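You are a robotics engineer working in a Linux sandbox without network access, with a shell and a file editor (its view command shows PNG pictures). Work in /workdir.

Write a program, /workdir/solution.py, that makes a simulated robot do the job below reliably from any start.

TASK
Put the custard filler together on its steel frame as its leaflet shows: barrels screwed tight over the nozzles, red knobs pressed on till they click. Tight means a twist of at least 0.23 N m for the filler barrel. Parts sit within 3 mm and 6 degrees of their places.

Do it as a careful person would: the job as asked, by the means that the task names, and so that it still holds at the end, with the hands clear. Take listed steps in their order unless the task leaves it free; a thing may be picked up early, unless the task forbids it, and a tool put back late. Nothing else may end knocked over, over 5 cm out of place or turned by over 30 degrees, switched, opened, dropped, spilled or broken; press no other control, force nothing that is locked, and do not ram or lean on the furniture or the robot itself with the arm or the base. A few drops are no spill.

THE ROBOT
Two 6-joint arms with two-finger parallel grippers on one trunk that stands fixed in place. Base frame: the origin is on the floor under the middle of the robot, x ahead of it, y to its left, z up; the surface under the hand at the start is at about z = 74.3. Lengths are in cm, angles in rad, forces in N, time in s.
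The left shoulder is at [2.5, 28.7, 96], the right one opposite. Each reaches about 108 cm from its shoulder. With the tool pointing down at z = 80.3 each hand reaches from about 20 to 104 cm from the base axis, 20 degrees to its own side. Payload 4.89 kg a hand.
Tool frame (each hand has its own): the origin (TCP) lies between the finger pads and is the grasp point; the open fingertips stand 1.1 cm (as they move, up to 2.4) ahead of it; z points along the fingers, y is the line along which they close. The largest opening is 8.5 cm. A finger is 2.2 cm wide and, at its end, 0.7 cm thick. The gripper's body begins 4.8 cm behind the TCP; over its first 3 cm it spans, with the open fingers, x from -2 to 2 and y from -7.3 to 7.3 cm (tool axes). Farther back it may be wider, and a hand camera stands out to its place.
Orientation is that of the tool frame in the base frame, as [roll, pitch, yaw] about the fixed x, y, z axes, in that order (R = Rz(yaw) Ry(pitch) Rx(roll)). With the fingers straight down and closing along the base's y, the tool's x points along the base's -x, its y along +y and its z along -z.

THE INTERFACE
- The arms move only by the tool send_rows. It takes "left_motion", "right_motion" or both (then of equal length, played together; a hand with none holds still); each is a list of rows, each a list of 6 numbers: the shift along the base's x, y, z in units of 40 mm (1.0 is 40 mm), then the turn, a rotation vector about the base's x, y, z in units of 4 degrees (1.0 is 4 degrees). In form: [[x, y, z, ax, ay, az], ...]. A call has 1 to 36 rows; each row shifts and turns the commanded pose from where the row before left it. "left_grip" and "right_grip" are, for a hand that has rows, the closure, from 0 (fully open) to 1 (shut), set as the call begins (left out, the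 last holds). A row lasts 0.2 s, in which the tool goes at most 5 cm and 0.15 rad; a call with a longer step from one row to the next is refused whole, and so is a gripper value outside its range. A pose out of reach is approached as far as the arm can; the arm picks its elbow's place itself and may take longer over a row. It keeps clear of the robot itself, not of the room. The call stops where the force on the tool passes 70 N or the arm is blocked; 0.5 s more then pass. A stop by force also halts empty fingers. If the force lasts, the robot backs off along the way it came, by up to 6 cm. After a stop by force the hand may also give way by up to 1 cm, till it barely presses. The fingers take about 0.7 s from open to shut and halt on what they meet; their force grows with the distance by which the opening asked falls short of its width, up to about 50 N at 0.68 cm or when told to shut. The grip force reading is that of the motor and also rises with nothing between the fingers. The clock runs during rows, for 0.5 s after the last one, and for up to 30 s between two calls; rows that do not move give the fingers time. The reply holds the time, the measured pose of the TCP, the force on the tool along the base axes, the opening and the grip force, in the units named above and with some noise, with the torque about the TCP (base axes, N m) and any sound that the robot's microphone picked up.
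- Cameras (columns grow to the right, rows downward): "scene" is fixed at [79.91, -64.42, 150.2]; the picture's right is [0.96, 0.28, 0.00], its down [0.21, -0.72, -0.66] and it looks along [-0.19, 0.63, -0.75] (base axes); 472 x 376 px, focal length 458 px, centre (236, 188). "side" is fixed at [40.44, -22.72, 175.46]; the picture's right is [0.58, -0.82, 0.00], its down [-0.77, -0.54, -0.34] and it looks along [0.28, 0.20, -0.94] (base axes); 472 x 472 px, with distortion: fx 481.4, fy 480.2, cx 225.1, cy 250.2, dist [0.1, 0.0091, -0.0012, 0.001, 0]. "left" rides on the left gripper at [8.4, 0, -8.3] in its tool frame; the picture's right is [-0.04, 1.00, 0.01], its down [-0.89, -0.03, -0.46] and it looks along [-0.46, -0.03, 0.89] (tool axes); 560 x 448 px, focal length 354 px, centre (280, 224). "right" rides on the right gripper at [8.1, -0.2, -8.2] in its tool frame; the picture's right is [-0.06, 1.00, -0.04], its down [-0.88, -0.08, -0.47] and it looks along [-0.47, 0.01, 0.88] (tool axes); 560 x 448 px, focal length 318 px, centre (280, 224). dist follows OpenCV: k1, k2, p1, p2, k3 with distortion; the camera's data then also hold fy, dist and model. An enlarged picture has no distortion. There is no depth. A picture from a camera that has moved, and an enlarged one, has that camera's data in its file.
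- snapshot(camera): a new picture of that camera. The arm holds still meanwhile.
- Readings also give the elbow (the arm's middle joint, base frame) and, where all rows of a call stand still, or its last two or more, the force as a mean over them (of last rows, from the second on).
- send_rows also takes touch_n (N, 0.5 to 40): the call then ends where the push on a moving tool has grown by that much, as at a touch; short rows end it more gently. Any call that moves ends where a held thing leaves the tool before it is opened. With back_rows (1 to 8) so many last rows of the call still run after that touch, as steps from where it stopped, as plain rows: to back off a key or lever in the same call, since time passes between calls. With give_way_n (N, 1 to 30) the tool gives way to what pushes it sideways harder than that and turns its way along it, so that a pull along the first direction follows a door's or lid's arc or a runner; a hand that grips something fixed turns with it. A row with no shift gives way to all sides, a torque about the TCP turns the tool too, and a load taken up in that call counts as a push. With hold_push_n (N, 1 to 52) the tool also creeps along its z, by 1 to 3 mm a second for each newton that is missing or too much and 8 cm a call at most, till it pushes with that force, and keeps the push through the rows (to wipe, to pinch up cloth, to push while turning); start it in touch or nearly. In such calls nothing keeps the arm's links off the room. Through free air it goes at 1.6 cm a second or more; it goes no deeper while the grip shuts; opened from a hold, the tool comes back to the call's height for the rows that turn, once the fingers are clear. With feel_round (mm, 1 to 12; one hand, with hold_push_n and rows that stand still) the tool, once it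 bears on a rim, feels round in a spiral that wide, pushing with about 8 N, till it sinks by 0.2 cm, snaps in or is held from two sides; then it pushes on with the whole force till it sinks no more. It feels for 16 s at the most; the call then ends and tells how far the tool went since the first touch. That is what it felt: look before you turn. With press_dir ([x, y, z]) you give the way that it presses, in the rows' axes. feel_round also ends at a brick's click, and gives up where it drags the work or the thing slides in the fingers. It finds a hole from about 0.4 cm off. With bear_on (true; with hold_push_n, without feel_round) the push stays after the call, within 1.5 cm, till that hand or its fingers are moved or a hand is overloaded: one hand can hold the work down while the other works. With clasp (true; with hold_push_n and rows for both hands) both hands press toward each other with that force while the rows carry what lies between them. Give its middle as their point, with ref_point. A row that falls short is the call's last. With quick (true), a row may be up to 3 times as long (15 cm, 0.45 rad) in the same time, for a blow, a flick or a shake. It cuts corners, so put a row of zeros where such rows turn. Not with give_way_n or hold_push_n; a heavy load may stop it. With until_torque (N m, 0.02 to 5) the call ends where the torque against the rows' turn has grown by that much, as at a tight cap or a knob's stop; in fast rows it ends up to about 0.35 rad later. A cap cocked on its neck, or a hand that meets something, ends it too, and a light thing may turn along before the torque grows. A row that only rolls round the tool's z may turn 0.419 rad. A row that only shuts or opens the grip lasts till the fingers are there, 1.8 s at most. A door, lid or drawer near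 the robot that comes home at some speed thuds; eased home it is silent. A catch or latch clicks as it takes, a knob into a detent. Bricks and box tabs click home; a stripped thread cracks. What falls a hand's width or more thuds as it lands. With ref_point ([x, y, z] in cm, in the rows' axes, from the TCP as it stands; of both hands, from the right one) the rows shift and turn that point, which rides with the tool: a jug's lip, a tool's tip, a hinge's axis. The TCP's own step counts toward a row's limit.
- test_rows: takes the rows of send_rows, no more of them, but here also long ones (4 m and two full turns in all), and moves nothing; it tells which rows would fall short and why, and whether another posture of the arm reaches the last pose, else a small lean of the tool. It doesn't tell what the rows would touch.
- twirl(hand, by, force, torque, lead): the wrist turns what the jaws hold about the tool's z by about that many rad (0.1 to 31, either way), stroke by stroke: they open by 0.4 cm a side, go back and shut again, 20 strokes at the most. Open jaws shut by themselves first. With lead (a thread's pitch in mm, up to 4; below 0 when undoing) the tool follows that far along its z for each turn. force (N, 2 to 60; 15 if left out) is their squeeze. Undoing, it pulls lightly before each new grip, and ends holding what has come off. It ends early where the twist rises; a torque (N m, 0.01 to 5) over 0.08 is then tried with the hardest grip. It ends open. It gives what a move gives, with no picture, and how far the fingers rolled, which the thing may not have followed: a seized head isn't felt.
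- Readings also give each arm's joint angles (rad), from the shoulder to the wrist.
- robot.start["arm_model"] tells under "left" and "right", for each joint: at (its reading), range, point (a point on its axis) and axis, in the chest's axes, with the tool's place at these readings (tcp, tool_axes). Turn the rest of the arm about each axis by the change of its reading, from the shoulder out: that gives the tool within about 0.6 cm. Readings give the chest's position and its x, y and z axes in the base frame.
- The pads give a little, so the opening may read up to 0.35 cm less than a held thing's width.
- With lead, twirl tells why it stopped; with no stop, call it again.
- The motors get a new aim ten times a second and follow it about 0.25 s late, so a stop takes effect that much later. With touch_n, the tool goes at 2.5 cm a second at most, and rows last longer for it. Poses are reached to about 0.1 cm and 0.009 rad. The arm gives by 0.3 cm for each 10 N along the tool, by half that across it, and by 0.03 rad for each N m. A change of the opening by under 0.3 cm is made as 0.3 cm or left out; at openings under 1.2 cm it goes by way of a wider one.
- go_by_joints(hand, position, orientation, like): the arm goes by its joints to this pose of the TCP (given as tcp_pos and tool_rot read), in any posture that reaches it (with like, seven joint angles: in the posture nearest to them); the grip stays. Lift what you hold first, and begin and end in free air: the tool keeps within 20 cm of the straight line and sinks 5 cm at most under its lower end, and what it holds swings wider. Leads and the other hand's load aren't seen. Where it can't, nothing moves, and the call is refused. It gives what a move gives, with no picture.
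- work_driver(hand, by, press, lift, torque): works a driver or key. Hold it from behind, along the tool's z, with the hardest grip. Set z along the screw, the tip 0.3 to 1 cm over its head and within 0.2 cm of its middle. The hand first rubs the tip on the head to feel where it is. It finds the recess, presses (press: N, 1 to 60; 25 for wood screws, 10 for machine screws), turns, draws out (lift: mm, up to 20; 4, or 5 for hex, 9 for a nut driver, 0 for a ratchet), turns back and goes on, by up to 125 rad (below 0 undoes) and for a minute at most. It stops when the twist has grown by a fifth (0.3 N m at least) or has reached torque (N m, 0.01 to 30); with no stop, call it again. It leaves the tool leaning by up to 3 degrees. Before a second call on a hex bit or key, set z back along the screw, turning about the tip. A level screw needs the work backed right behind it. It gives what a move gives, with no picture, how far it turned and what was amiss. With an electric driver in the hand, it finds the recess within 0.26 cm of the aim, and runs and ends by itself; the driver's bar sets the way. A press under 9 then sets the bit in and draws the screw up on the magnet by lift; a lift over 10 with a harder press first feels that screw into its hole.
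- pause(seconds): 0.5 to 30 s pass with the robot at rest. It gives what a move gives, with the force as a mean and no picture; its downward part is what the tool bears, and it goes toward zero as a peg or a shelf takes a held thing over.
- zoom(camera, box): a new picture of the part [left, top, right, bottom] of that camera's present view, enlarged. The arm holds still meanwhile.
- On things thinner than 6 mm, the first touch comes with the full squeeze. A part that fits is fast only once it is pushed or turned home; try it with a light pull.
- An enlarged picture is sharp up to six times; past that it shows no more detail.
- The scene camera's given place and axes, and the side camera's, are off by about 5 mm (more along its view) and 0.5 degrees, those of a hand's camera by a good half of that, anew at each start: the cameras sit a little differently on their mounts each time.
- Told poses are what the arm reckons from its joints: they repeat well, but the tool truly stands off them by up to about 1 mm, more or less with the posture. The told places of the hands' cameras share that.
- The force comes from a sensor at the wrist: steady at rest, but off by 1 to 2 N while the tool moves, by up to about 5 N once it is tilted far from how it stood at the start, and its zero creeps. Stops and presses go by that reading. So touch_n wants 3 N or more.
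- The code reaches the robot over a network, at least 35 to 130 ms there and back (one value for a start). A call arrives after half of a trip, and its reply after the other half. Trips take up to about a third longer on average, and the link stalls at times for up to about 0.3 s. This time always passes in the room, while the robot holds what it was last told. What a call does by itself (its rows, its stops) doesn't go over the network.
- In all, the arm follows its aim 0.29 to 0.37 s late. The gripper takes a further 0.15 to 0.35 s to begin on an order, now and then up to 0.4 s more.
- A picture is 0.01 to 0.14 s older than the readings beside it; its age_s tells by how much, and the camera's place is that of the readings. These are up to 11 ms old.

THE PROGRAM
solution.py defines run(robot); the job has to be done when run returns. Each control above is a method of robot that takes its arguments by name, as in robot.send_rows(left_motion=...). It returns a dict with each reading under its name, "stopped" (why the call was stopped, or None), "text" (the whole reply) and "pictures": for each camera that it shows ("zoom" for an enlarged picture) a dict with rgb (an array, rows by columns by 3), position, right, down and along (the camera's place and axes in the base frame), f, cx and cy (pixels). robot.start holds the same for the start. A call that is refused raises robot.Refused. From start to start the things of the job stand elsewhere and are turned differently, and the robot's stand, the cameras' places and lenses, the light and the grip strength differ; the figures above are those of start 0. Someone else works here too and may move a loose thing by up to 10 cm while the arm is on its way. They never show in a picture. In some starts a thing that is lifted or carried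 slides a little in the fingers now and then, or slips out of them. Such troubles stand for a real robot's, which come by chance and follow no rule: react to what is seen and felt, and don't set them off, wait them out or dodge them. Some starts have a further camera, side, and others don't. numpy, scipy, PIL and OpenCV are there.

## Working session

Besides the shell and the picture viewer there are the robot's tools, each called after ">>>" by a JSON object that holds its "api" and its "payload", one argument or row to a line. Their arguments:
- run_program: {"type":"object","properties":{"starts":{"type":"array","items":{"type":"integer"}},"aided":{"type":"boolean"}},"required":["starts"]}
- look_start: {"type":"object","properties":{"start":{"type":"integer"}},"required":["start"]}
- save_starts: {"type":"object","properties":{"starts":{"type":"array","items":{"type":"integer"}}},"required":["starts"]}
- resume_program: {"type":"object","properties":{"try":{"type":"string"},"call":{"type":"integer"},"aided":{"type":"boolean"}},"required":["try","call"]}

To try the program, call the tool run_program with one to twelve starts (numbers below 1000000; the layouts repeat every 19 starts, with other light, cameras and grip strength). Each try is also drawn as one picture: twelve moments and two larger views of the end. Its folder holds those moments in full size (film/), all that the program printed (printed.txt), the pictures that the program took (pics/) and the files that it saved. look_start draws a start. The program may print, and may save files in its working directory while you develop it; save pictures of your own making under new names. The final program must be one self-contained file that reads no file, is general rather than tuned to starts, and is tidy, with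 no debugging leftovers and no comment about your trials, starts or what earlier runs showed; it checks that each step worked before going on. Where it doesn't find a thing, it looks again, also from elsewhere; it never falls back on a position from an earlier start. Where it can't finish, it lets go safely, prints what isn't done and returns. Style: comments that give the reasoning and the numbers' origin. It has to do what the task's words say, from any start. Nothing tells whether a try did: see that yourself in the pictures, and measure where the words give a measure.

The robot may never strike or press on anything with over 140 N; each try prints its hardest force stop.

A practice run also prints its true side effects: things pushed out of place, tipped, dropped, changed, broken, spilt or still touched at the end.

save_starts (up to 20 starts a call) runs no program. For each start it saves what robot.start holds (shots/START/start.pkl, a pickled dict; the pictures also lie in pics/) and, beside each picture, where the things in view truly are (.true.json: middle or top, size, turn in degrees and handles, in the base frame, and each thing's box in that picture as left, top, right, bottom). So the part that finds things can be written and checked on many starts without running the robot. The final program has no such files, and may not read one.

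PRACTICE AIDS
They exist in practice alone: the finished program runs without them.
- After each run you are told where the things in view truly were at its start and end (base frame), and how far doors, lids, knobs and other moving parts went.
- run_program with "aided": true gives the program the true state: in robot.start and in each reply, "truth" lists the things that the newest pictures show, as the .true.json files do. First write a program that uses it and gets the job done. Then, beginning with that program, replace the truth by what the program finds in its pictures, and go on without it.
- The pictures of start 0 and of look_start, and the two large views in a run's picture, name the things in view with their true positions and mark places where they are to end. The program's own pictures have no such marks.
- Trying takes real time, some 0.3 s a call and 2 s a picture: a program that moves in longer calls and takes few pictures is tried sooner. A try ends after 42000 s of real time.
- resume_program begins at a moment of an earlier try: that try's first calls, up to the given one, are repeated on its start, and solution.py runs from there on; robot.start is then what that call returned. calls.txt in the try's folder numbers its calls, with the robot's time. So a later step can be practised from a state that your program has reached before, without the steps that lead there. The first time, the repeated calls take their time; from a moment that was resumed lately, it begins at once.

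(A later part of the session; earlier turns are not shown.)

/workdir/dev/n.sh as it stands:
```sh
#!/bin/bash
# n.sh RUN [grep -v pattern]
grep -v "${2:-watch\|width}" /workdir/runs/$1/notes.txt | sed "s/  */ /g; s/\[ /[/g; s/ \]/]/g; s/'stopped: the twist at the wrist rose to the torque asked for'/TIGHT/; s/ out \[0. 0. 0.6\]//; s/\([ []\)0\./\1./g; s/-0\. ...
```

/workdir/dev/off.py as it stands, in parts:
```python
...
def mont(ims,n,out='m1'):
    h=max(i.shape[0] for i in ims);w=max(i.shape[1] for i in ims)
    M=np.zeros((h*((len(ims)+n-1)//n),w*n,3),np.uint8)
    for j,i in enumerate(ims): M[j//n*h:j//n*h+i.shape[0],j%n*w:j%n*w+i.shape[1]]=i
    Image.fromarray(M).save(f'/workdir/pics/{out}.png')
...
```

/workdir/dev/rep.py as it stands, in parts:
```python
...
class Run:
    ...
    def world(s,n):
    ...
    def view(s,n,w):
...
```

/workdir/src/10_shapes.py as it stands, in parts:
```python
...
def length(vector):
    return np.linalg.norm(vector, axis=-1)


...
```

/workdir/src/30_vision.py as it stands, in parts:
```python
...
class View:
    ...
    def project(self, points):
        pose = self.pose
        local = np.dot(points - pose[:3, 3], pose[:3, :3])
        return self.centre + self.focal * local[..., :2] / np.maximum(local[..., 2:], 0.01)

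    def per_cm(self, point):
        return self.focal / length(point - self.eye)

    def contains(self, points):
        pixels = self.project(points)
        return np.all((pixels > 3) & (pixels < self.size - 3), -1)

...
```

>>> {"api": "run_program", "payload": {
  "starts": [204,206,209,214,2,4,10,16,15],
  "aided": true
}}

```text
start 204: the program ran to its end; ended at 1064 s after 488 calls; force stops 0; side effects: none; picture: runs/018_start204/film.png
truly, at the start (base frame, cm): push bar middle [58.2, 15.4, 77.0], turned -128.0 degrees; steel nozzle middle [60.1, 39.1, 77.3], turned 140.0 degrees; white piston middle [47.1, 10.1, 79.8], turned -113.0 degrees; steel nozzle middle [75.6, -0.5, 77.3], turned 60.0 degrees; white piston middle [83.9, -15.4, 79.8], turned -144.0 degrees; steel nozzle middle [78.3, 13.0, 77.3], turned -113.0 degrees; white piston middle [67.2, -6.6, 79.8], turned -53.0 degrees; filler barrel middle [71.9, 45.1, 77.1], turned 114.0 degrees; red knob middle [67.7, -15.8, 76.0], turned 148.0 degrees; filler barrel middle [77.2, 37.8, 77.1], turned 17.0 degrees; red knob middle [54.5, -6.3, 76.0], turned 14.0 degrees; filler barrel middle [81.1, 22.0, 77.1], turned 96.0 degrees; red knob middle [52.6, 3.4, 76.0], turned -138.0 degrees; nozzle rack middle [63.2, 28.6, 76.5], turned -92.0 degrees; small nylon mould middle [54.6, -18.7, 76.6], turned -141.0 degrees; bar rest middle [59.1, 15.7, 75.7], turned -101.0 degrees
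truly, at the end (base frame, cm): push bar middle [69.2, 12.4, 90.7], turned 82.0 degrees; steel nozzle middle [70.3, 19.6, 79.8], turned -12.0 degrees; white piston middle [69.3, 12.4, 87.3], turned 118.0 degrees; steel nozzle middle [69.3, 12.4, 79.8], turned -58.0 degrees; white piston middle [68.3, 5.1, 87.3], turned 108.0 degrees; steel nozzle middle [68.3, 5.1, 79.8], turned 108.0 degrees; white piston middle [70.3, 19.6, 87.3], turned -161.0 degrees; filler barrel middle [70.3, 19.6, 84.2], turned -157.0 degrees; red knob middle [69.3, 12.4, 92.3], turned 59.0 degrees; filler barrel middle [69.3, 12.4, 84.2], turned -55.0 degrees; red knob middle [70.3, 19.6, 92.3], turned -94.0 degrees; filler barrel middle [68.3, 5.1, 84.2], turned -66.0 degrees; red knob middle [68.3, 5.1, 92.3], turned 103.0 degrees
The custard filler is together.

start 206: the program ran to its end; ended at 885 s after 448 calls; force stops 0; side effects: none; picture: runs/018_start206/film.png
truly, at the start (base frame, cm): push bar middle [57.2, 10.3, 75.7], turned -82.0 degrees; steel nozzle middle [78.4, 10.0, 75.9], turned 15.0 degrees; white piston middle [65.8, 6.2, 78.4], turned 140.0 degrees; steel nozzle middle [84.0, 4.6, 75.9], turned 35.0 degrees; white piston middle [78.6, -4.7, 78.4], turned -82.0 degrees; steel nozzle middle [50.4, 19.3, 75.9], turned 45.0 degrees; white piston middle [84.3, 14.0, 78.4], turned -93.0 degrees; filler barrel middle [54.1, 35.2, 75.7], turned -109.0 degrees; red knob middle [61.6, -15.6, 74.7], turned 111.0 degrees; filler barrel middle [84.1, 22.2, 75.7], turned 157.0 degrees; red knob middle [69.9, -11.8, 74.7], turned 9.0 degrees; filler barrel middle [70.0, 35.2, 75.7], turned -97.0 degrees; red knob middle [52.4, 4.6, 74.7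], turned -140.0 degrees; nozzle rack middle [70.2, 25.9, 75.2], turned -91.0 degrees; small nylon mould middle [66.9, -22.0, 75.3], turned -117.0 degrees; bar rest middle [59.1, 9.0, 74.4], turned -96.0 degrees
truly, at the end (base frame, cm): push bar middle [72.6, 8.9, 89.1], turned -96.0 degrees; steel nozzle middle [72.6, 8.9, 78.4], turned -90.0 degrees; white piston middle [71.8, 1.8, 85.8], turned 34.0 degrees; steel nozzle middle [71.9, 1.8, 78.4], turned -62.0 degrees; white piston middle [73.3, 16.1, 85.8], turned 172.0 degrees; steel nozzle middle [73.3, 16.0, 78.4], turned -59.0 degrees; white piston middle [72.6, 8.9, 85.8], turned 152.0 degrees; filler barrel middle [73.3, 16.1, 82.7], turned 74.0 degrees; red knob middle [73.3, 16.1, 90.7], turned 35.0 degrees; filler barrel middle [72.6, 8.9, 82.7], turned -8.0 degrees; red knob middle [72.6, 8.9, 90.7], turned -77.0 degrees; filler barrel middle [71.9, 1.8, 82.7], turned 68.0 degrees; red knob middle [71.8, 1.8, 90.7], turned 133.0 degrees
The custard filler is together.

start 209: the program ran to its end; ended at 788 s after 447 calls; force stops 0; side effects: none; picture: runs/018_start209/film.png
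truly, at the start (base frame, cm): push bar middle [62.0, -3.9, 76.4], turned -109.0 degrees; steel nozzle middle [68.7, -20.6, 76.6], turned -10.0 degrees; white piston middle [51.2, -17.4, 79.0], turned -41.0 degrees; steel nozzle middle [48.8, -9.6, 76.6], turned -12.0 degrees; white piston middle [79.4, -18.2, 79.0], turned -101.0 degrees; steel nozzle middle [76.8, 20.6, 76.6], turned -72.0 degrees; white piston middle [79.4, -12.3, 79.0], turned 135.0 degrees; filler barrel middle [58.5, 19.3, 76.4], turned 125.0 degrees; red knob middle [62.0, 12.7, 75.3], turned 157.0 degrees; filler barrel middle [92.2, 12.1, 76.4], turned 12.0 degrees; red knob middle [76.1, -27.8, 75.3], turned -17.0 degrees; filler barrel middle [80.8, 0.5, 76.4], turned 50.0 degrees; red knob middle [49.6, -27.5, 75.3], turned -71.0 degrees; small nylon mould middle [56.1, -34.6, 76.1], turned -86.0 degrees; nozzle rack middle [73.9, 13.8, 75.9], turned -127.0 degrees; small nylon mould middle [66.1, -36.6, 76.1], turned -120.0 degrees
truly, at the end (base frame, cm): push bar middle [62.0, -3.9, 76.4], turned -108.0 degrees; steel nozzle middle [71.8, -12.2, 79.1], turned -93.0 degrees; white piston middle [51.2, -17.4, 79.0], turned -41.0 degrees; steel nozzle middle [57.5, -8.5, 76.5], turned -83.0 degrees; white piston middle [79.4, -18.2, 79.0], turned -101.0 degrees; steel nozzle middle [75.2, 1.5, 79.1], turned -176.0 degrees; white piston middle [79.4, -12.3, 79.0], turned 135.0 degrees; filler barrel middle [58.5, 19.3, 76.4], turned 125.0 degrees; red knob middle [62.0, 12.7, 75.3], turned 157.0 degrees; filler barrel middle [92.2, 12.1, 76.4], turned 12.0 degrees; red knob middle [76.1, -27.8, 75.3], turned -17.0 degrees; filler barrel middle [80.8, 0.5, 76.4], turned 50.0 degrees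; red knob middle [49.6, -27.5, 75.3], turned -71.0 degrees
Trying again: the nozzle slipped out.
Giving up: a nozzle is not to be found.
Not done: 1 x nozzle, 3 x barrel, 3 x piston, 1 x bar, 3 x knob

start 214: the program ran to its end; ended at 1141 s after 514 calls; force stops 0; side effects: none; picture: runs/018_start214/film.png
truly, at the start (base frame, cm): push bar middle [50.1, 10.8, 76.4], turned -92.0 degrees; steel nozzle middle [50.3, 48.7, 76.8], turned -172.0 degrees; white piston middle [66.7, -1.4, 79.3], turned 82.0 degrees; steel nozzle middle [59.9, 23.0, 76.9], turned -8.0 degrees; white piston middle [60.2, 13.8, 79.3], turned 23.0 degrees; steel nozzle middle [60.6, 34.3, 76.8], turned 146.0 degrees; white piston middle [71.8, 4.0, 79.3], turned 99.0 degrees; filler barrel middle [65.7, 53.4, 76.6], turned -164.0 degrees; red knob middle [58.8, -0.7, 75.5], turned -87.0 degrees; filler barrel middle [74.1, 23.6, 76.6], turned -6.0 degrees; red knob middle [79.3, -3.1, 75.5], turned -170.0 degrees; filler barrel middle [38.3, 38.5, 76.6], turned -156.0 degrees; red knob middle [68.9, 13.5, 75.5], turned 162.0 degrees; nozzle rack middle [62.8, 38.8, 76.1], turned -62.0 degrees; small nylon mould middle [63.3, -13.9, 76.1], turned -32.0 degrees; small nylon mould middle [48.6, -17.5, 76.1], turned -124.0 degrees
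truly, at the end (base frame, cm): push bar middle [64.3, 17.0, 90.3], turned -91.0 degrees; steel nozzle middle [64.5, 24.3, 79.4], turned 76.0 degrees; white piston middle [64.5, 24.3, 86.9], turned -30.0 degrees; steel nozzle middle [64.4, 17.0, 79.4], turned -158.0 degrees; white piston middle [64.3, 9.7, 86.9], turned -108.0 degrees; steel nozzle middle [64.3, 9.7, 79.4], turned -125.0 degrees; white piston middle [64.4, 17.0, 86.9], turned -32.0 degrees; filler barrel middle [64.4, 17.0, 83.7], turned 101.0 degrees; red knob middle [64.3, 9.7, 91.9], turned 152.0 degrees; filler barrel middle [64.3, 9.7, 83.7], turned -171.0 degrees; red knob middle [64.5, 24.4, 91.9], turned 68.0 degrees; filler barrel middle [64.5, 24.3, 83.7], turned 10.0 degrees; red knob middle [64.4, 17.0, 91.9], turned -168.0 degrees
The custard filler is together.

start 2: the program ran to its end; ended at 390 s after 228 calls; force stops 0; side effects: none; picture: runs/018_start2/film.png
truly, at the start (base frame, cm): push bar middle [50.5, 30.1, 75.6], turned -76.0 degrees; steel nozzle middle [75.2, 52.9, 76.1], turned -70.0 degrees; white piston middle [59.2, 29.4, 78.6], turned -120.0 degrees; steel nozzle middle [40.8, 18.6, 76.1], turned 42.0 degrees; white piston middle [76.0, 31.7, 78.6], turned 64.0 degrees; steel nozzle middle [41.6, 51.9, 76.1], turned -31.0 degrees; white piston middle [72.0, 35.2, 78.6], turned 51.0 degrees; filler barrel middle [58.4, 57.9, 75.9], turned -72.0 degrees; red knob middle [54.4, 13.3, 74.8], turned 86.0 degrees; filler barrel middle [67.2, 66.5, 75.9], turned -85.0 degrees; red knob middle [59.0, 18.2, 74.8], turned 146.0 degrees; filler barrel middle [83.1, 57.5, 75.9], turned 86.0 degrees; red knob middle [71.0, 13.8, 74.8],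 turned 34.0 degrees; small nylon mould middle [48.8, -3.0, 75.3], turned -109.0 degrees; small nylon mould middle [67.4, -7.9, 75.3], turned -48.0 degrees; nozzle rack middle [67.3, 46.3, 75.3], turned -95.0 degrees
truly, at the end (base frame, cm): push bar middle [50.5, 30.1, 75.6], turned -76.0 degrees; steel nozzle middle [75.2, 52.9, 76.1], turned -70.0 degrees; white piston middle [59.2, 29.4, 78.6], turned -120.0 degrees; steel nozzle middle [38.5, 17.6, 74.7], turned -113.0 degrees; white piston middle [76.0, 31.7, 78.6], turned 64.0 degrees; steel nozzle middle [41.6, 51.9, 76.1], turned -31.0 degrees; white piston middle [72.0, 35.2, 78.6], turned 51.0 degrees; filler barrel middle [58.4, 57.9, 75.9], turned -72.0 degrees; red knob middle [54.4, 13.3, 74.8], turned 86.0 degrees; filler barrel middle [67.2, 66.5, 75.9], turned -85.0 degrees; red knob middle [59.0, 18.2, 74.8], turned 146.0 degrees; filler barrel middle [83.1, 57.5, 75.9], turned 86.0 degrees; red knob middle [71.0, 13.8, 74.8], turned 34.0 degrees
Not done: 3 x nozzle, 3 x barrel, 3 x piston, 1 x bar, 3 x knob

start 4: the program ran to its end; ended at 412 s after 240 calls; force stops 0; side effects: none; picture: runs/018_start4/film.png
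truly, at the start (base frame, cm): push bar middle [57.7, 35.8, 75.1], turned 87.0 degrees; steel nozzle middle [55.6, 62.3, 75.4], turned 147.0 degrees; white piston middle [48.4, 29.7, 77.8], turned 21.0 degrees; steel nozzle middle [59.6, 73.5, 75.4], turned -21.0 degrees; white piston middle [73.2, 14.1, 77.8], turned 6.0 degrees; steel nozzle middle [74.8, 36.5, 75.4], turned -129.0 degrees; white piston middle [53.9, 4.8, 77.8], turned -118.0 degrees; filler barrel middle [44.7, 50.9, 75.2], turned -80.0 degrees; red knob middle [41.5, 25.3, 74.1], turned -161.0 degrees; filler barrel middle [38.7, 63.6, 75.2], turned -84.0 degrees; red knob middle [50.4, 20.1, 74.1], turned 27.0 degrees; filler barrel middle [47.8, 36.6, 75.2], turned 26.0 degrees; red knob middle [59.7, 20.1, 74.1], turned -160.0 degrees; nozzle rack middle [61.5, 56.8, 74.6], turned -63.0 degrees; bar rest middle [56.9, 37.8, 73.8], turned -77.0 degrees; small nylon mould middle [60.2, 0.7, 74.9], turned -126.0 degrees
truly, at the end (base frame, cm): push bar middle [57.7, 35.8, 75.1], turned 87.0 degrees; steel nozzle middle [55.6, 62.3, 75.4], turned 147.0 degrees; white piston middle [48.4, 29.7, 77.8], turned 21.0 degrees; steel nozzle middle [59.6, 73.5, 75.4], turned -21.0 degrees; white piston middle [73.2, 14.1, 77.8], turned 6.0 degrees; steel nozzle middle [74.8, 36.5, 75.4], turned -129.0 degrees; white piston middle [53.9, 4.8, 77.8], turned -118.0 degrees; filler barrel middle [44.7, 50.9, 75.2], turned -80.0 degrees; red knob middle [41.5, 25.3, 74.1], turned -161.0 degrees; filler barrel middle [38.7, 63.6, 75.2], turned -84.0 degrees; red knob middle [50.4, 20.1, 74.1], turned 27.0 degrees; filler barrel middle [47.8, 36.6, 75.2], turned 26.0 degrees; red knob middle [41.5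, 13.4, 74.2], turned 143.0 degrees
Not done: 3 x nozzle, 3 x barrel, 3 x piston, 1 x bar, 3 x knob

start 10: the program ran to its end; ended at 404 s after 251 calls; force stops 0; side effects: none; picture: runs/018_start10/film.png
truly, at the start (base frame, cm): push bar middle [54.5, 20.3, 76.9], turned -102.0 degrees; steel nozzle middle [71.0, 21.9, 77.1], turned 157.0 degrees; white piston middle [72.2, -4.4, 79.5], turned -11.0 degrees; steel nozzle middle [80.5, 45.6, 77.1], turned -62.0 degrees; white piston middle [41.9, 18.0, 79.5], turned -31.0 degrees; steel nozzle middle [80.6, 19.7, 77.1], turned 61.0 degrees; white piston middle [71.1, 11.3, 79.5], turned 68.0 degrees; filler barrel middle [57.7, 54.1, 76.9], turned 122.0 degrees; red knob middle [75.9, 10.5, 75.9], turned 151.0 degrees; filler barrel middle [63.3, 46.1, 76.9], turned -40.0 degrees; red knob middle [56.0, -0.7, 75.9], turned 145.0 degrees; filler barrel middle [40.5, 26.7, 76.9], turned 96.0 degrees; red knob middle [52.2, 4.7, 75.9], turned -168.0 degrees; nozzle rack middle [59.5, 36.3, 76.4], turned -119.0 degrees; small nylon mould middle [53.8, -15.3, 76.7], turned -112.0 degrees; bar rest middle [54.5, 20.3, 75.6], turned -102.0 degrees
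truly, at the end (base frame, cm): push bar middle [54.5, 20.3, 76.9], turned -102.0 degrees; steel nozzle middle [71.0, 21.9, 77.1], turned 157.0 degrees; white piston middle [35.4, 3.0, 76.4], turned -87.0 degrees; steel nozzle middle [80.5, 45.6, 77.1], turned -62.0 degrees; white piston middle [41.9, 18.0, 79.5], turned -31.0 degrees; steel nozzle middle [80.6, 19.7, 77.1], turned 61.0 degrees; white piston middle [71.1, 11.3, 79.5], turned 68.0 degrees; filler barrel middle [57.7, 54.1, 76.9], turned 122.0 degrees; red knob middle [75.9, 10.5, 75.9], turned 151.0 degrees; filler barrel middle [63.3, 46.1, 76.9], turned -40.0 degrees; red knob middle [56.0, -0.7, 75.9], turned 145.0 degrees; filler barrel middle [40.5, 26.7, 76.9], turned 96.0 degrees; red knob middle [52.2, 4.7, 75.9], turned -168.0 degrees
Not done: 3 x nozzle, 3 x barrel, 3 x piston, 1 x bar, 3 x knob

start 16: the program ran to its end; ended at 403 s after 222 calls; force stops 0; side effects: none; picture: runs/018_start16/film.png
truly, at the start (base frame, cm): push bar middle [57.2, 10.3, 75.7], turned -82.0 degrees; steel nozzle middle [78.4, 10.0, 75.9], turned 15.0 degrees; white piston middle [65.8, 6.2, 78.4], turned 140.0 degrees; steel nozzle middle [84.0, 4.6, 75.9], turned 35.0 degrees; white piston middle [78.6, -4.7, 78.4], turned -82.0 degrees; steel nozzle middle [50.4, 19.3, 75.9], turned 45.0 degrees; white piston middle [84.3, 14.0, 78.4], turned -93.0 degrees; filler barrel middle [54.1, 35.2, 75.7], turned -109.0 degrees; red knob middle [61.6, -15.6, 74.7], turned 111.0 degrees; filler barrel middle [84.1, 22.2, 75.7], turned 157.0 degrees; red knob middle [69.9, -11.8, 74.7], turned 9.0 degrees; filler barrel middle [70.0, 35.2, 75.7], turned -97.0 degrees; red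 knob middle [52.4, 4.6, 74.7], turned -140.0 degrees; nozzle rack middle [70.2, 25.9, 75.2], turned -91.0 degrees; bar rest middle [59.1, 9.0, 74.4], turned -96.0 degrees; small nylon mould middle [66.9, -22.0, 75.3], turned -117.0 degrees
truly, at the end (base frame, cm): push bar middle [57.2, 10.3, 75.7], turned -82.0 degrees; steel nozzle middle [78.4, 10.0, 75.9], turned 15.0 degrees; white piston middle [65.8, 6.2, 78.4], turned 140.0 degrees; steel nozzle middle [84.0, 4.6, 75.9], turned 35.0 degrees; white piston middle [78.6, -4.7, 78.4], turned -82.0 degrees; steel nozzle middle [50.4, 19.3, 75.9], turned 45.0 degrees; white piston middle [84.3, 14.0, 78.4], turned -93.0 degrees; filler barrel middle [41.3, -2.9, 75.7], turned -158.0 degrees; red knob middle [61.6, -15.6, 74.7], turned 111.0 degrees; filler barrel middle [60.7, 40.2, 75.7], turned -146.0 degrees; red knob middle [69.9, -11.8, 74.7], turned 9.0 degrees; filler barrel middle [43.1, 33.2, 75.7], turned 164.0 degrees; red knob middle [52.4, 4.6, 74.7], turned -140.0 degrees
Not done: 3 x nozzle, 3 x barrel, 3 x piston, 1 x bar, 3 x knob

start 15: the program ran to its end; ended at 185 s after 101 calls; force stops 0; side effects: none; picture: runs/018_start15/film.png
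truly, at the start (base frame, cm): push bar middle [64.9, 14.9, 76.7], turned -88.0 degrees; steel nozzle middle [53.6, 31.1, 77.0], turned 58.0 degrees; white piston middle [84.0, -1.9, 79.3], turned 99.0 degrees; steel nozzle middle [66.7, -8.5, 77.0], turned -46.0 degrees; white piston middle [47.6, 17.6, 79.3], turned 112.0 degrees; steel nozzle middle [89.5, 23.8, 77.0], turned 165.0 degrees; white piston middle [48.5, -6.7, 79.3], turned 30.0 degrees; filler barrel middle [70.6, 46.2, 76.7], turned -108.0 degrees; red knob middle [77.4, -18.5, 75.7], turned 99.0 degrees; filler barrel middle [51.9, 7.0, 76.7], turned 16.0 degrees; red knob middle [59.2, -2.6, 75.7], turned -145.0 degrees; filler barrel middle [50.7, 41.8, 76.7], turned 40.0 degrees; red knob middle [68.2, -12.1, 75.7], turned 111.0 degrees; small nylon mould middle [69.8, -24.8, 76.5], turned -93.0 degrees; small nylon mould middle [60.8, -29.2, 76.5], turned -52.0 degrees; small nylon mould middle [69.2, -33.8, 76.5], turned -93.0 degrees
truly, at the end (base frame, cm): push bar middle [41.8, -18.2, 75.3], turned -48.0 degrees; steel nozzle middle [53.6, 31.1, 77.0], turned 58.0 degrees; white piston middle [84.0, -1.9, 79.3], turned 99.0 degrees; steel nozzle middle [66.7, -8.5, 77.0], turned -46.0 degrees; white piston middle [47.6, 17.6, 79.3], turned 112.0 degrees; steel nozzle middle [89.5, 23.8, 77.0], turned 165.0 degrees; white piston middle [48.5, -6.7, 79.3], turned 30.0 degrees; filler barrel middle [70.6, 46.2, 76.7], turned -108.0 degrees; red knob middle [77.4, -18.5, 75.7], turned 99.0 degrees; filler barrel middle [51.9, 7.0, 76.7], turned 16.0 degrees; red knob middle [59.2, -2.6, 75.7], turned -145.0 degrees; filler barrel middle [50.7, 41.8, 76.7], turned 40.0 degrees; red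 knob middle [68.2, -12.1, 75.7], turned 111.0 degrees
Not done: 3 x nozzle, 3 x barrel, 3 x piston, 1 x bar, 3 x knob
```

```bash
cd /workdir/dev && ./n.sh 018_start209 "watch\|width" 260; for s in 2 4 10 16 15; do echo == $s; ./n.sh 018_start$s "watch" 150 | sed 's/Hold(along=//; s/width=//;s/depth=//;s/cost=//;s/skew=//' | awk '{ $1=""; $2=""; print }' | sed 's/held.*after/held/' | cut -c1-110; done
```

```text
76 111s SURVEY [73.47 -5.3 74.34] -14.2 1.003 missing {}
76 111s FETCH nozzle [48.81 -9.61 76.6] left cost .3 grip .0 pick .1 tilt 0
89 162s send_rows ['heard: thud', 'stopped in row 7 (left hand): the held thing left the tool; the commanded pose is now the measured one']
89 162s SETBACK the nozzle slipped out
89 162s LOOK_FOR nozzle {'nozzle': 1}
246 420s found [] missing {'nozzle': 1} nozz0.17 nozz0.16 nozz0.17 nozz0.22 nozz0.25 nozz0.42 nozz0.33 nozz0.11 nozz0.29 nozz0.1 nozz0.24 nozz0.36
246 420s FETCH nozzle [68.61 -20.57 76.6] left cost .3 grip .0 pick .1 tilt 0
262 474s held [-.03 -.01 -.05] [.3 .1 -.] before err [.04 .02 .01] tilt .1/0 after err [.02 -. .06] tilt .2/0 nozz0.93 nozz0.94 nozz0.94 nozz0.94
265 484s lower True [-.02 -.05 .24] tilt 0 seat F .2 
270 488s in_place True seen [.02 -.03 .05] .5 err [-.07 .05 -.06] tilt .0/0 nozz0.98
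270 488s FETCH nozzle [76.71 20.67 76.6] left cost .4 grip .0 pick .1 tilt 9
286 515s held [-.03 -.01 -.03] [.2 -.6 .] before err [.05 -.01 .02] tilt .2/1 after err [.04 -.01 .05] tilt .8/1 nozz0.91 nozz0.91 nozz0.91 nozz0.91
289 524s lower True [.01 .01 .25] tilt 10 seat F 1.1 
294 529s in_place True seen [-.02 -.04 .05] .2 err [. .04 -.06] tilt .0/0 nozz0.97
294 529s LOOK_FOR nozzle {'nozzle': 1}
445 765s found [] missing {'nozzle': 1} nozz0.14 nozz0.2 nozz0.05 nozz0.09 nozz0.2 nozz0.16 nozz0.08 nozz0.25 nozz0.22 nozz0.26 nozz0.34 nozz0.04
447 788s real 899 cpu 186 {'test_rows': 82, 'send_rows': 425, 'zoom': 67} views 130
== 2
  SURVEY [65.75 29.29 73.76] -.6 1.053 missing {'rest': 1}
  TEST None
  FETCH nozzle [40.85 18.56 76.11] left cost 1.7 grip .0 pick .8 tilt 36
  SETBACK a nozzle is no longer where it was
  TEST 4.08, 2.62, 0.55, 0, 0)
  LOOK_FOR nozzle {'rest': 1, 'nozzle': 1}
  found [('nozzle', array([75.25, 52.88, 76.13]), 'err [.05 -.02 .03] tilt .0/0')] missing {'rest': 1} rack0.8
  FETCH nozzle [40.85 18.56 76.11] left MAKESHIFT cost 3.0 grip 1.1 pick .9 tilt 35
  width 2.74 / 2.76
  held err [-.01 -.1 -.18] tilt 77.3/77 nozz0.89 nozz0.9 nozz0.9 nozz
  lower True [.04 -.05 -.18] tilt 42 BENCH F 1.1
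  TEST 1.5, 1.68, 0.2, 2, 0)
  FETCH nozzle [35.78 29.41 74.74] right MAKESHIFT cost 3.6 grip 3.1 pick .1 tilt 2
  width 1.7 / 1.77
  held err [.17 -.01 -.18] tilt 77.1/77 nozz0.85 nozz0.85 nozz0.86 no
  lower True [-.01 .05 -.22] tilt 2 BENCH F .5
  TEST 4.12, 2.62, 0.3, 2, 30)
  FETCH nozzle [38.5 17.59 74.74] right MAKESHIFT cost 3.4 grip 3.1 pick .1 tilt 2
  width 2.66 / 2.76
  held err [.09 -.03 -.21] tilt 77.5/77 nozz0.87 nozz0.92 nozz0.92 nozz0.
  lower True [.01 .02 -.25] tilt 3 BENCH F 1.0
  TEST 2.25, 4.5, 0.3, 2, 90)
  no plan
  TEST 4.08, 2.62, 0.55, 0, 0)
  FETCH nozzle [35.72 29.49 74.74] right MAKESHIFT cost 1.3 grip 1.1 pick .1 tilt 2
  width 2.77 / 2.76
  held err [.17 -.02 -.21] tilt 76.5/77 nozz0.84 nozz0.93 nozz0.93 nozz0
  lower True [.05 .01 -.25] tilt 2 BENCH F .7
  TEST 1.5, 1.68, 0.2, 2, 0)
  FETCH nozzle [38.63 17.41 74.75] right MAKESHIFT cost 3.3 grip 3.1 pick .1 tilt 2
  width 1.78 / 1.77
  held err [.03 -.02 -.09] tilt 76.4/76 nozz0.85 nozz0.86 nozz0.83 nozz0.85
  lower True [. .04 -.11] tilt 3 BENCH F .1
  TEST 4.12, 2.62, 0.3, 2, 30)
  FETCH nozzle [35.87 29.43 74.74] right MAKESHIFT cost 3.4 grip 3.1 pick .1 tilt 2
  width 2.66 / 2.76
  held err [.1 .03 -.2] tilt 76.3/77 nozz0.8 nozz0.86 nozz0.86 nozz0.8
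  lower True [-.01 .04 -.17] tilt 2 BENCH F .2
  TEST 2.25, 4.5, 0.3, 2, 90)
  no plan
  real 510 cpu 70 {'test_rows': 10, 'send_rows': 271, 'zoom': 32} views 57
== 4
  SURVEY [69.14 34.92 73.09] 7.3 1.011 missing {}
  TEST None
  FETCH knob [59.73 20.03 74.09] left cost 3.4 grip .6 pick 1.3 tilt 36
  width 2.24 / 2.24
  held err [-.14 .03 -.42] tilt 89.4/90 knob0.74 knob0.73 knob0.74 knob0.
  lower True [.04 .02 -.34] tilt 54 BENCH F 1.5
  TEST 0.95, 2.22, 0.6, 0, 0)
  FETCH knob [41.76 13.21 74.21] left MAKESHIFT cost 1.6 grip 1.1 pick .3 tilt 10
  width 2.24 / 2.24
  held err [-.01 .02 -.21] tilt 90.7/90 knob0.82 knob0.8 knob0.81 knob
  lower True [.01 -.01 -.12] tilt 9 BENCH F 1.1
  TEST 0.85, 2.66, 0.3, 2, 45)
  FETCH knob [43.1 1.33 74.21] left MAKESHIFT cost 3.4 grip 3.1 pick .1 tilt 10
  width 2.64 / 2.69
  held err [.04 -.09 -.18] tilt 93.7/92 knob0.83 knob0.86 knob0.87 kn
  lower True [.02 -.03 -.1] tilt 5 BENCH F .6
  TEST 1.0, 1.98, 0.3, 2, 90)
  FETCH knob [41.63 13.24 74.21] left MAKESHIFT cost 3.4 grip 3.1 pick .2 tilt 10
  width 2.0 / 2.00
  held err [.07 -.13 -.19] tilt 89.7/90 knob0.77 knob0.74 knob0.75
  lower True [-.05 -.03 -.12] tilt 0 BENCH F .8
  TEST 0.95, 2.22, 0.6, 0, 0)
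  FETCH knob [42.66 1.72 74.2] left MAKESHIFT cost 1.7 grip 1.1 pick .3 tilt 10
  width 2.24 / 2.24
  held err [-.02 .05 -.11] tilt 90.6/90 knob0.78 knob0.8 knob0.8 knob0
  lower True [-.02 .05 -.1] tilt 9 BENCH F .7
  TEST 0.85, 2.66, 0.3, 2, 45)
  FETCH knob [41.57 13.23 74.21] left MAKESHIFT cost 3.4 grip 3.1 pick .1 tilt 10
  width 2.64 / 2.69
  held err [. -.06 -.24] tilt 91.2/90 knob0.86 knob0.87 knob0.89 knob
  lower True [. .02 -.18] tilt 9 BENCH F 1.4
  TEST 1.0, 1.98, 0.3, 2, 90)
  FETCH knob [43.13 1.45 74.21] left MAKESHIFT cost 3.4 grip 3.1 pick .1 tilt 0
  width 2.0 / 2.00
  held err [.05 -.09 -.22] tilt 89.9/90 knob0.76 knob0.73 knob0.75 knob0
  lower True [.02 -.01 -.12] tilt 10 BENCH F 1.2
  real 466 cpu 43 {'test_rows': 10, 'send_rows': 307, 'zoom': 33} views 59
== 10
  SURVEY [64.68 16.58 74.98] 2.9 .979 missing {}
  TEST None
  FETCH piston [72.25 -4.47 79.46] left cost 2.2 grip .0 pick 1.1 tilt 45
  width 1.29 / 1.27
  held err [-.01 .07 -.24] tilt 93.1/90 pist0.73 pist0.85 pist0.84 pist0.84
  held err [.02 .08 -.26] tilt 90.5/87 pist0.8 pist0.82 pist0.84 pist0.81
  lower True [-.02 -.05 -.12] tilt 41 BENCH F 0
  SETBACK a piston is no longer where it was
  TEST 6.3, 1.3, 0.7, 0, 0)
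  LOOK_FOR piston {'piston': 1}
  found [('piston', array([42.5 , .61, 76.16]), 'err [.1 -.19 .16] tilt 97.1/100')] missing {} pist0.41 pist0.
  FETCH piston [42.5 .61 76.16] left MAKESHIFT cost 2.0 grip 1.1 pick .8 tilt 3
  width 1.29 / 1.27
  held err [-.02 .01 .08] tilt 90.0/93 pist0.6 pist0.6 pist0.59 pist0.6
  lower True [.04 -.06 -.09] tilt 5 BENCH F 0
  TEST 8.5, 0.75, 0.3, 2, 0)
  FETCH piston [35.87 -9.08 76.45] left MAKESHIFT cost 3.3 grip 3.1 pick .1 tilt 0
  width .71 / .73
  held err [.15 -.08 -.25] tilt 89.5/90 pist0.72 pist0.69 pist0.69 pist0.
  lower True [.04 .03 -.55] tilt 1 BENCH F 3.0
  TEST 1.27, 3.9, 0.3, 2, 38)
  FETCH piston [35.23 6.33 76.44] left MAKESHIFT cost 3.6 grip 3.1 pick .3 tilt 15
  width 3.75 / 3.82
  held err [-.13 .14 .38] tilt 87.9/90 pist0.64 pist0.64 pist0.64 pis
  held err [-.16 .1 .36] tilt 90.3/92 pist0.66 pist0.67 pist0.67 pist0.
  lower True [-.01 -.02 .21] tilt 17 BENCH F 0
  TEST 6.3, 1.3, 0.7, 0, 0)
  FETCH piston [39.13 -8.83 76.45] left MAKESHIFT cost 1.4 grip 1.1 pick .1 tilt 5
  width 1.29 / 1.27
  held err [-.05 .06 .12] tilt 89.9/90 pist0.75 pist0.74 pist0.73 pist0.73
  lower True [-.03 -.03 -.] tilt 5 BENCH F 0
  TEST 8.5, 0.75, 0.3, 2, 0)
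  FETCH piston [35.14 6.02 76.45] left MAKESHIFT cost 3.3 grip 3.1 pick .1 tilt 0
  width .71 / .73
  held err [-.03 .06 .02] tilt 89.6/90 pist0.71 pist0.72 pist0.73 pist0.7
  lower True [. .01 -.54] tilt 0 BENCH F 1.0
  TEST 1.27, 3.9, 0.3, 2, 38)
  FETCH piston [38.73 -8.72 76.45] left MAKESHIFT cost 3.3 grip 3.1 pick .1 tilt 5
  width 3.75 / 3.82
  held err [-.09 .09 .16] tilt 88.4/90 pist0.66 pist0.67 pist0.67 pis
  lower True [.03 -.01 .05] tilt 7 BENCH F 0
  real 518 cpu 64 {'test_rows': 8, 'send_rows': 292, 'zoom': 39} views 65
== 16
  SURVEY [72.65 8.89 73.7] -6.0 1.013 missing {}
  TEST 4.4, 3.71, 1.1, 0, 0)
  FETCH barrel [70.06 35.2 75.66] left MAKESHIFT cost 1.6 grip 1.1 pick .2 tilt 13
  width 3.72 / 3.76
  held err [-.06 -.08 -.14] tilt 93.6/93 barr0.88 barr0.85 barr0.85 bar
  lower True [.06 -.04 -.15] tilt 12 BENCH F 2.3
  TEST 3.65, 7.3, 0.3, 2, 90)
  FETCH barrel [54.2 35.16 75.73] left MAKESHIFT cost 3.6 grip 3.1 pick .2 tilt 6
  width 7.45 / 7.39
  held err [-.01 -.03 -.01] tilt 92.8/93 barr0.75 barr0.75 barr0.73
  lower True [.01 .02 -.03] tilt 6 BENCH F 1.8
  TEST 0.9, 4.7, 0.3, 3, 25)
  FETCH barrel [41.26 -2.96 75.76] left MAKESHIFT cost 4.4 grip 4.1 pick .1 tilt 3
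  width 4.68 / 4.76
  held err [-.04 -.05 -.] tilt 91.8/93 barr0.6 barr0.69 barr0.7 barr0.69
  lower True [.08 .02 -.12] tilt 1 BENCH F .7
  TEST 4.4, 3.71, 1.1, 0, 0)
  FETCH barrel [84.17 22.12 75.7] left MAKESHIFT cost 1.4 grip 1.1 pick .1 tilt 8
  width 3.72 / 3.76
  held err [.1 .09 .] tilt 93.3/92 barr0.91 barr0.91 barr0.91 barr0.9
  lower True [-.02 .03 -.03] tilt 7 BENCH F 1.5
  TEST 3.65, 7.3, 0.3, 2, 90)
  FETCH barrel [87.79 37.49 75.76] left MAKESHIFT cost 4.1 grip 3.1 pick .6 tilt 20
  width 7.45 / 7.39
  held err [.05 .03 -.09] tilt 93.6/93 barr0.67 barr0.73 barr0.72 barr0.7
  lower True [.04 .04 -.07] tilt 19 BENCH F 0
  SETBACK a barrel is no longer where it was
  TEST 0.9, 4.7, 0.3, 3, 25)
  LOOK_FOR barrel {'barrel': 1}
  found [('barrel', array([43.13, 33.16, 75.73]), 'err [.03 -.04 .03] tilt 93.0/92')] missing {} barr0.22 barr
  FETCH barrel [45.73 -18.66 75.76] left MAKESHIFT cost 4.4 grip 4.1 pick .1 tilt 3
  width 4.68 / 4.76
  held err [.04 -.03 -.02] tilt 92.1/92 barr0.74 barr0.75 barr0.76 barr0.7
  lower True [.07 -.04 -.12] tilt 2 BENCH F .6
  real 508 cpu 61 {'test_rows': 9, 'send_rows': 291, 'zoom': 30} views 56
== 15
  SURVEY [73.5 10. 74.69] -3.6 .987 missing {}
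  TEST -4, 2.62, 0.45, 2.5600000000000005, 0)
  FETCH bar [64.94 14.96 76.65] left MAKESHIFT cost 8.3 grip 3.7 pick 4.1 tilt 5
  width 2.6 / 2.59
  held err [-.04 .08 -.14] tilt .9/0 bar0.76 bar0.75 bar0.76 bar0.76
  lower True [-.02 -.06 .01] tilt 5 BENCH F 1.0
  TEST 5.5, 2.62, 0.4, 2.75, 0)
  no plan
  TEST 8, 2.62, 0.4, 4.0, 0)
  no plan
  TEST 3, 1.12, 0.6, 2, 90)
  no plan
  TEST -4, 2.62, 0.45, 2.5600000000000005, 0)
  no plan
  TEST 5.5, 2.62, 0.4, 2.75, 0)
  no plan
  TEST 8, 2.62, 0.4, 4.0, 0)
  no plan
  TEST 3, 1.12, 0.6, 2, 90)
  no plan
  real 321 cpu 53 {'test_rows': 7, 'send_rows': 110, 'zoom': 20} views 29
```

```bash
cd /workdir/dev && cat > t22.py <<'EOF'
"""crops around a point from the views of a run: RUN x y z span n..."""
from rep import *
R=Run(sys.argv[1]); p=np.array(sys.argv[2:5],float); span=float(sys.argv[5]); lo,hi=map(int,sys.argv[6:8]); ims=[]
for m in R.meta:
    if lo<=m['n']<=hi and len(ims)<8:
        w=R.world(m['n']); v=R.view(m['n'],w)
        if not v.contains(p): continue
        c=v.project(p); h=span*v.per_cm(p)
        im=cv2.resize(cv2.getRectSubPix(v.rgb,(int(h),int(h)),tuple(map(float,c))),(330,330),interpolation=cv2.INTER_CUBIC); cv2.putText(im,str(m['n']),(5,15),0,.5,(255,255,0)); ims.append(im)
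        print(m['n'],[(t['name'],t['centre'],t['tilt']) for t in m['truth'] or [] if length(np.array(t['centre'])-p)<7])
mont(ims,min(4,len(ims)))
EOF
python t22.py 018_start209 57.5 -8.5 76.5 14 90 246 | head -2
```

```text
92 [('push bar', [62.0, -3.9, 76.4], 0), ('steel nozzle', [57.5, -8.5, 76.5], 34)]
95 [('push bar', [62.0, -3.9, 76.4], 0), ('steel nozzle', [57.5, -8.5, 76.5], 34)]
```

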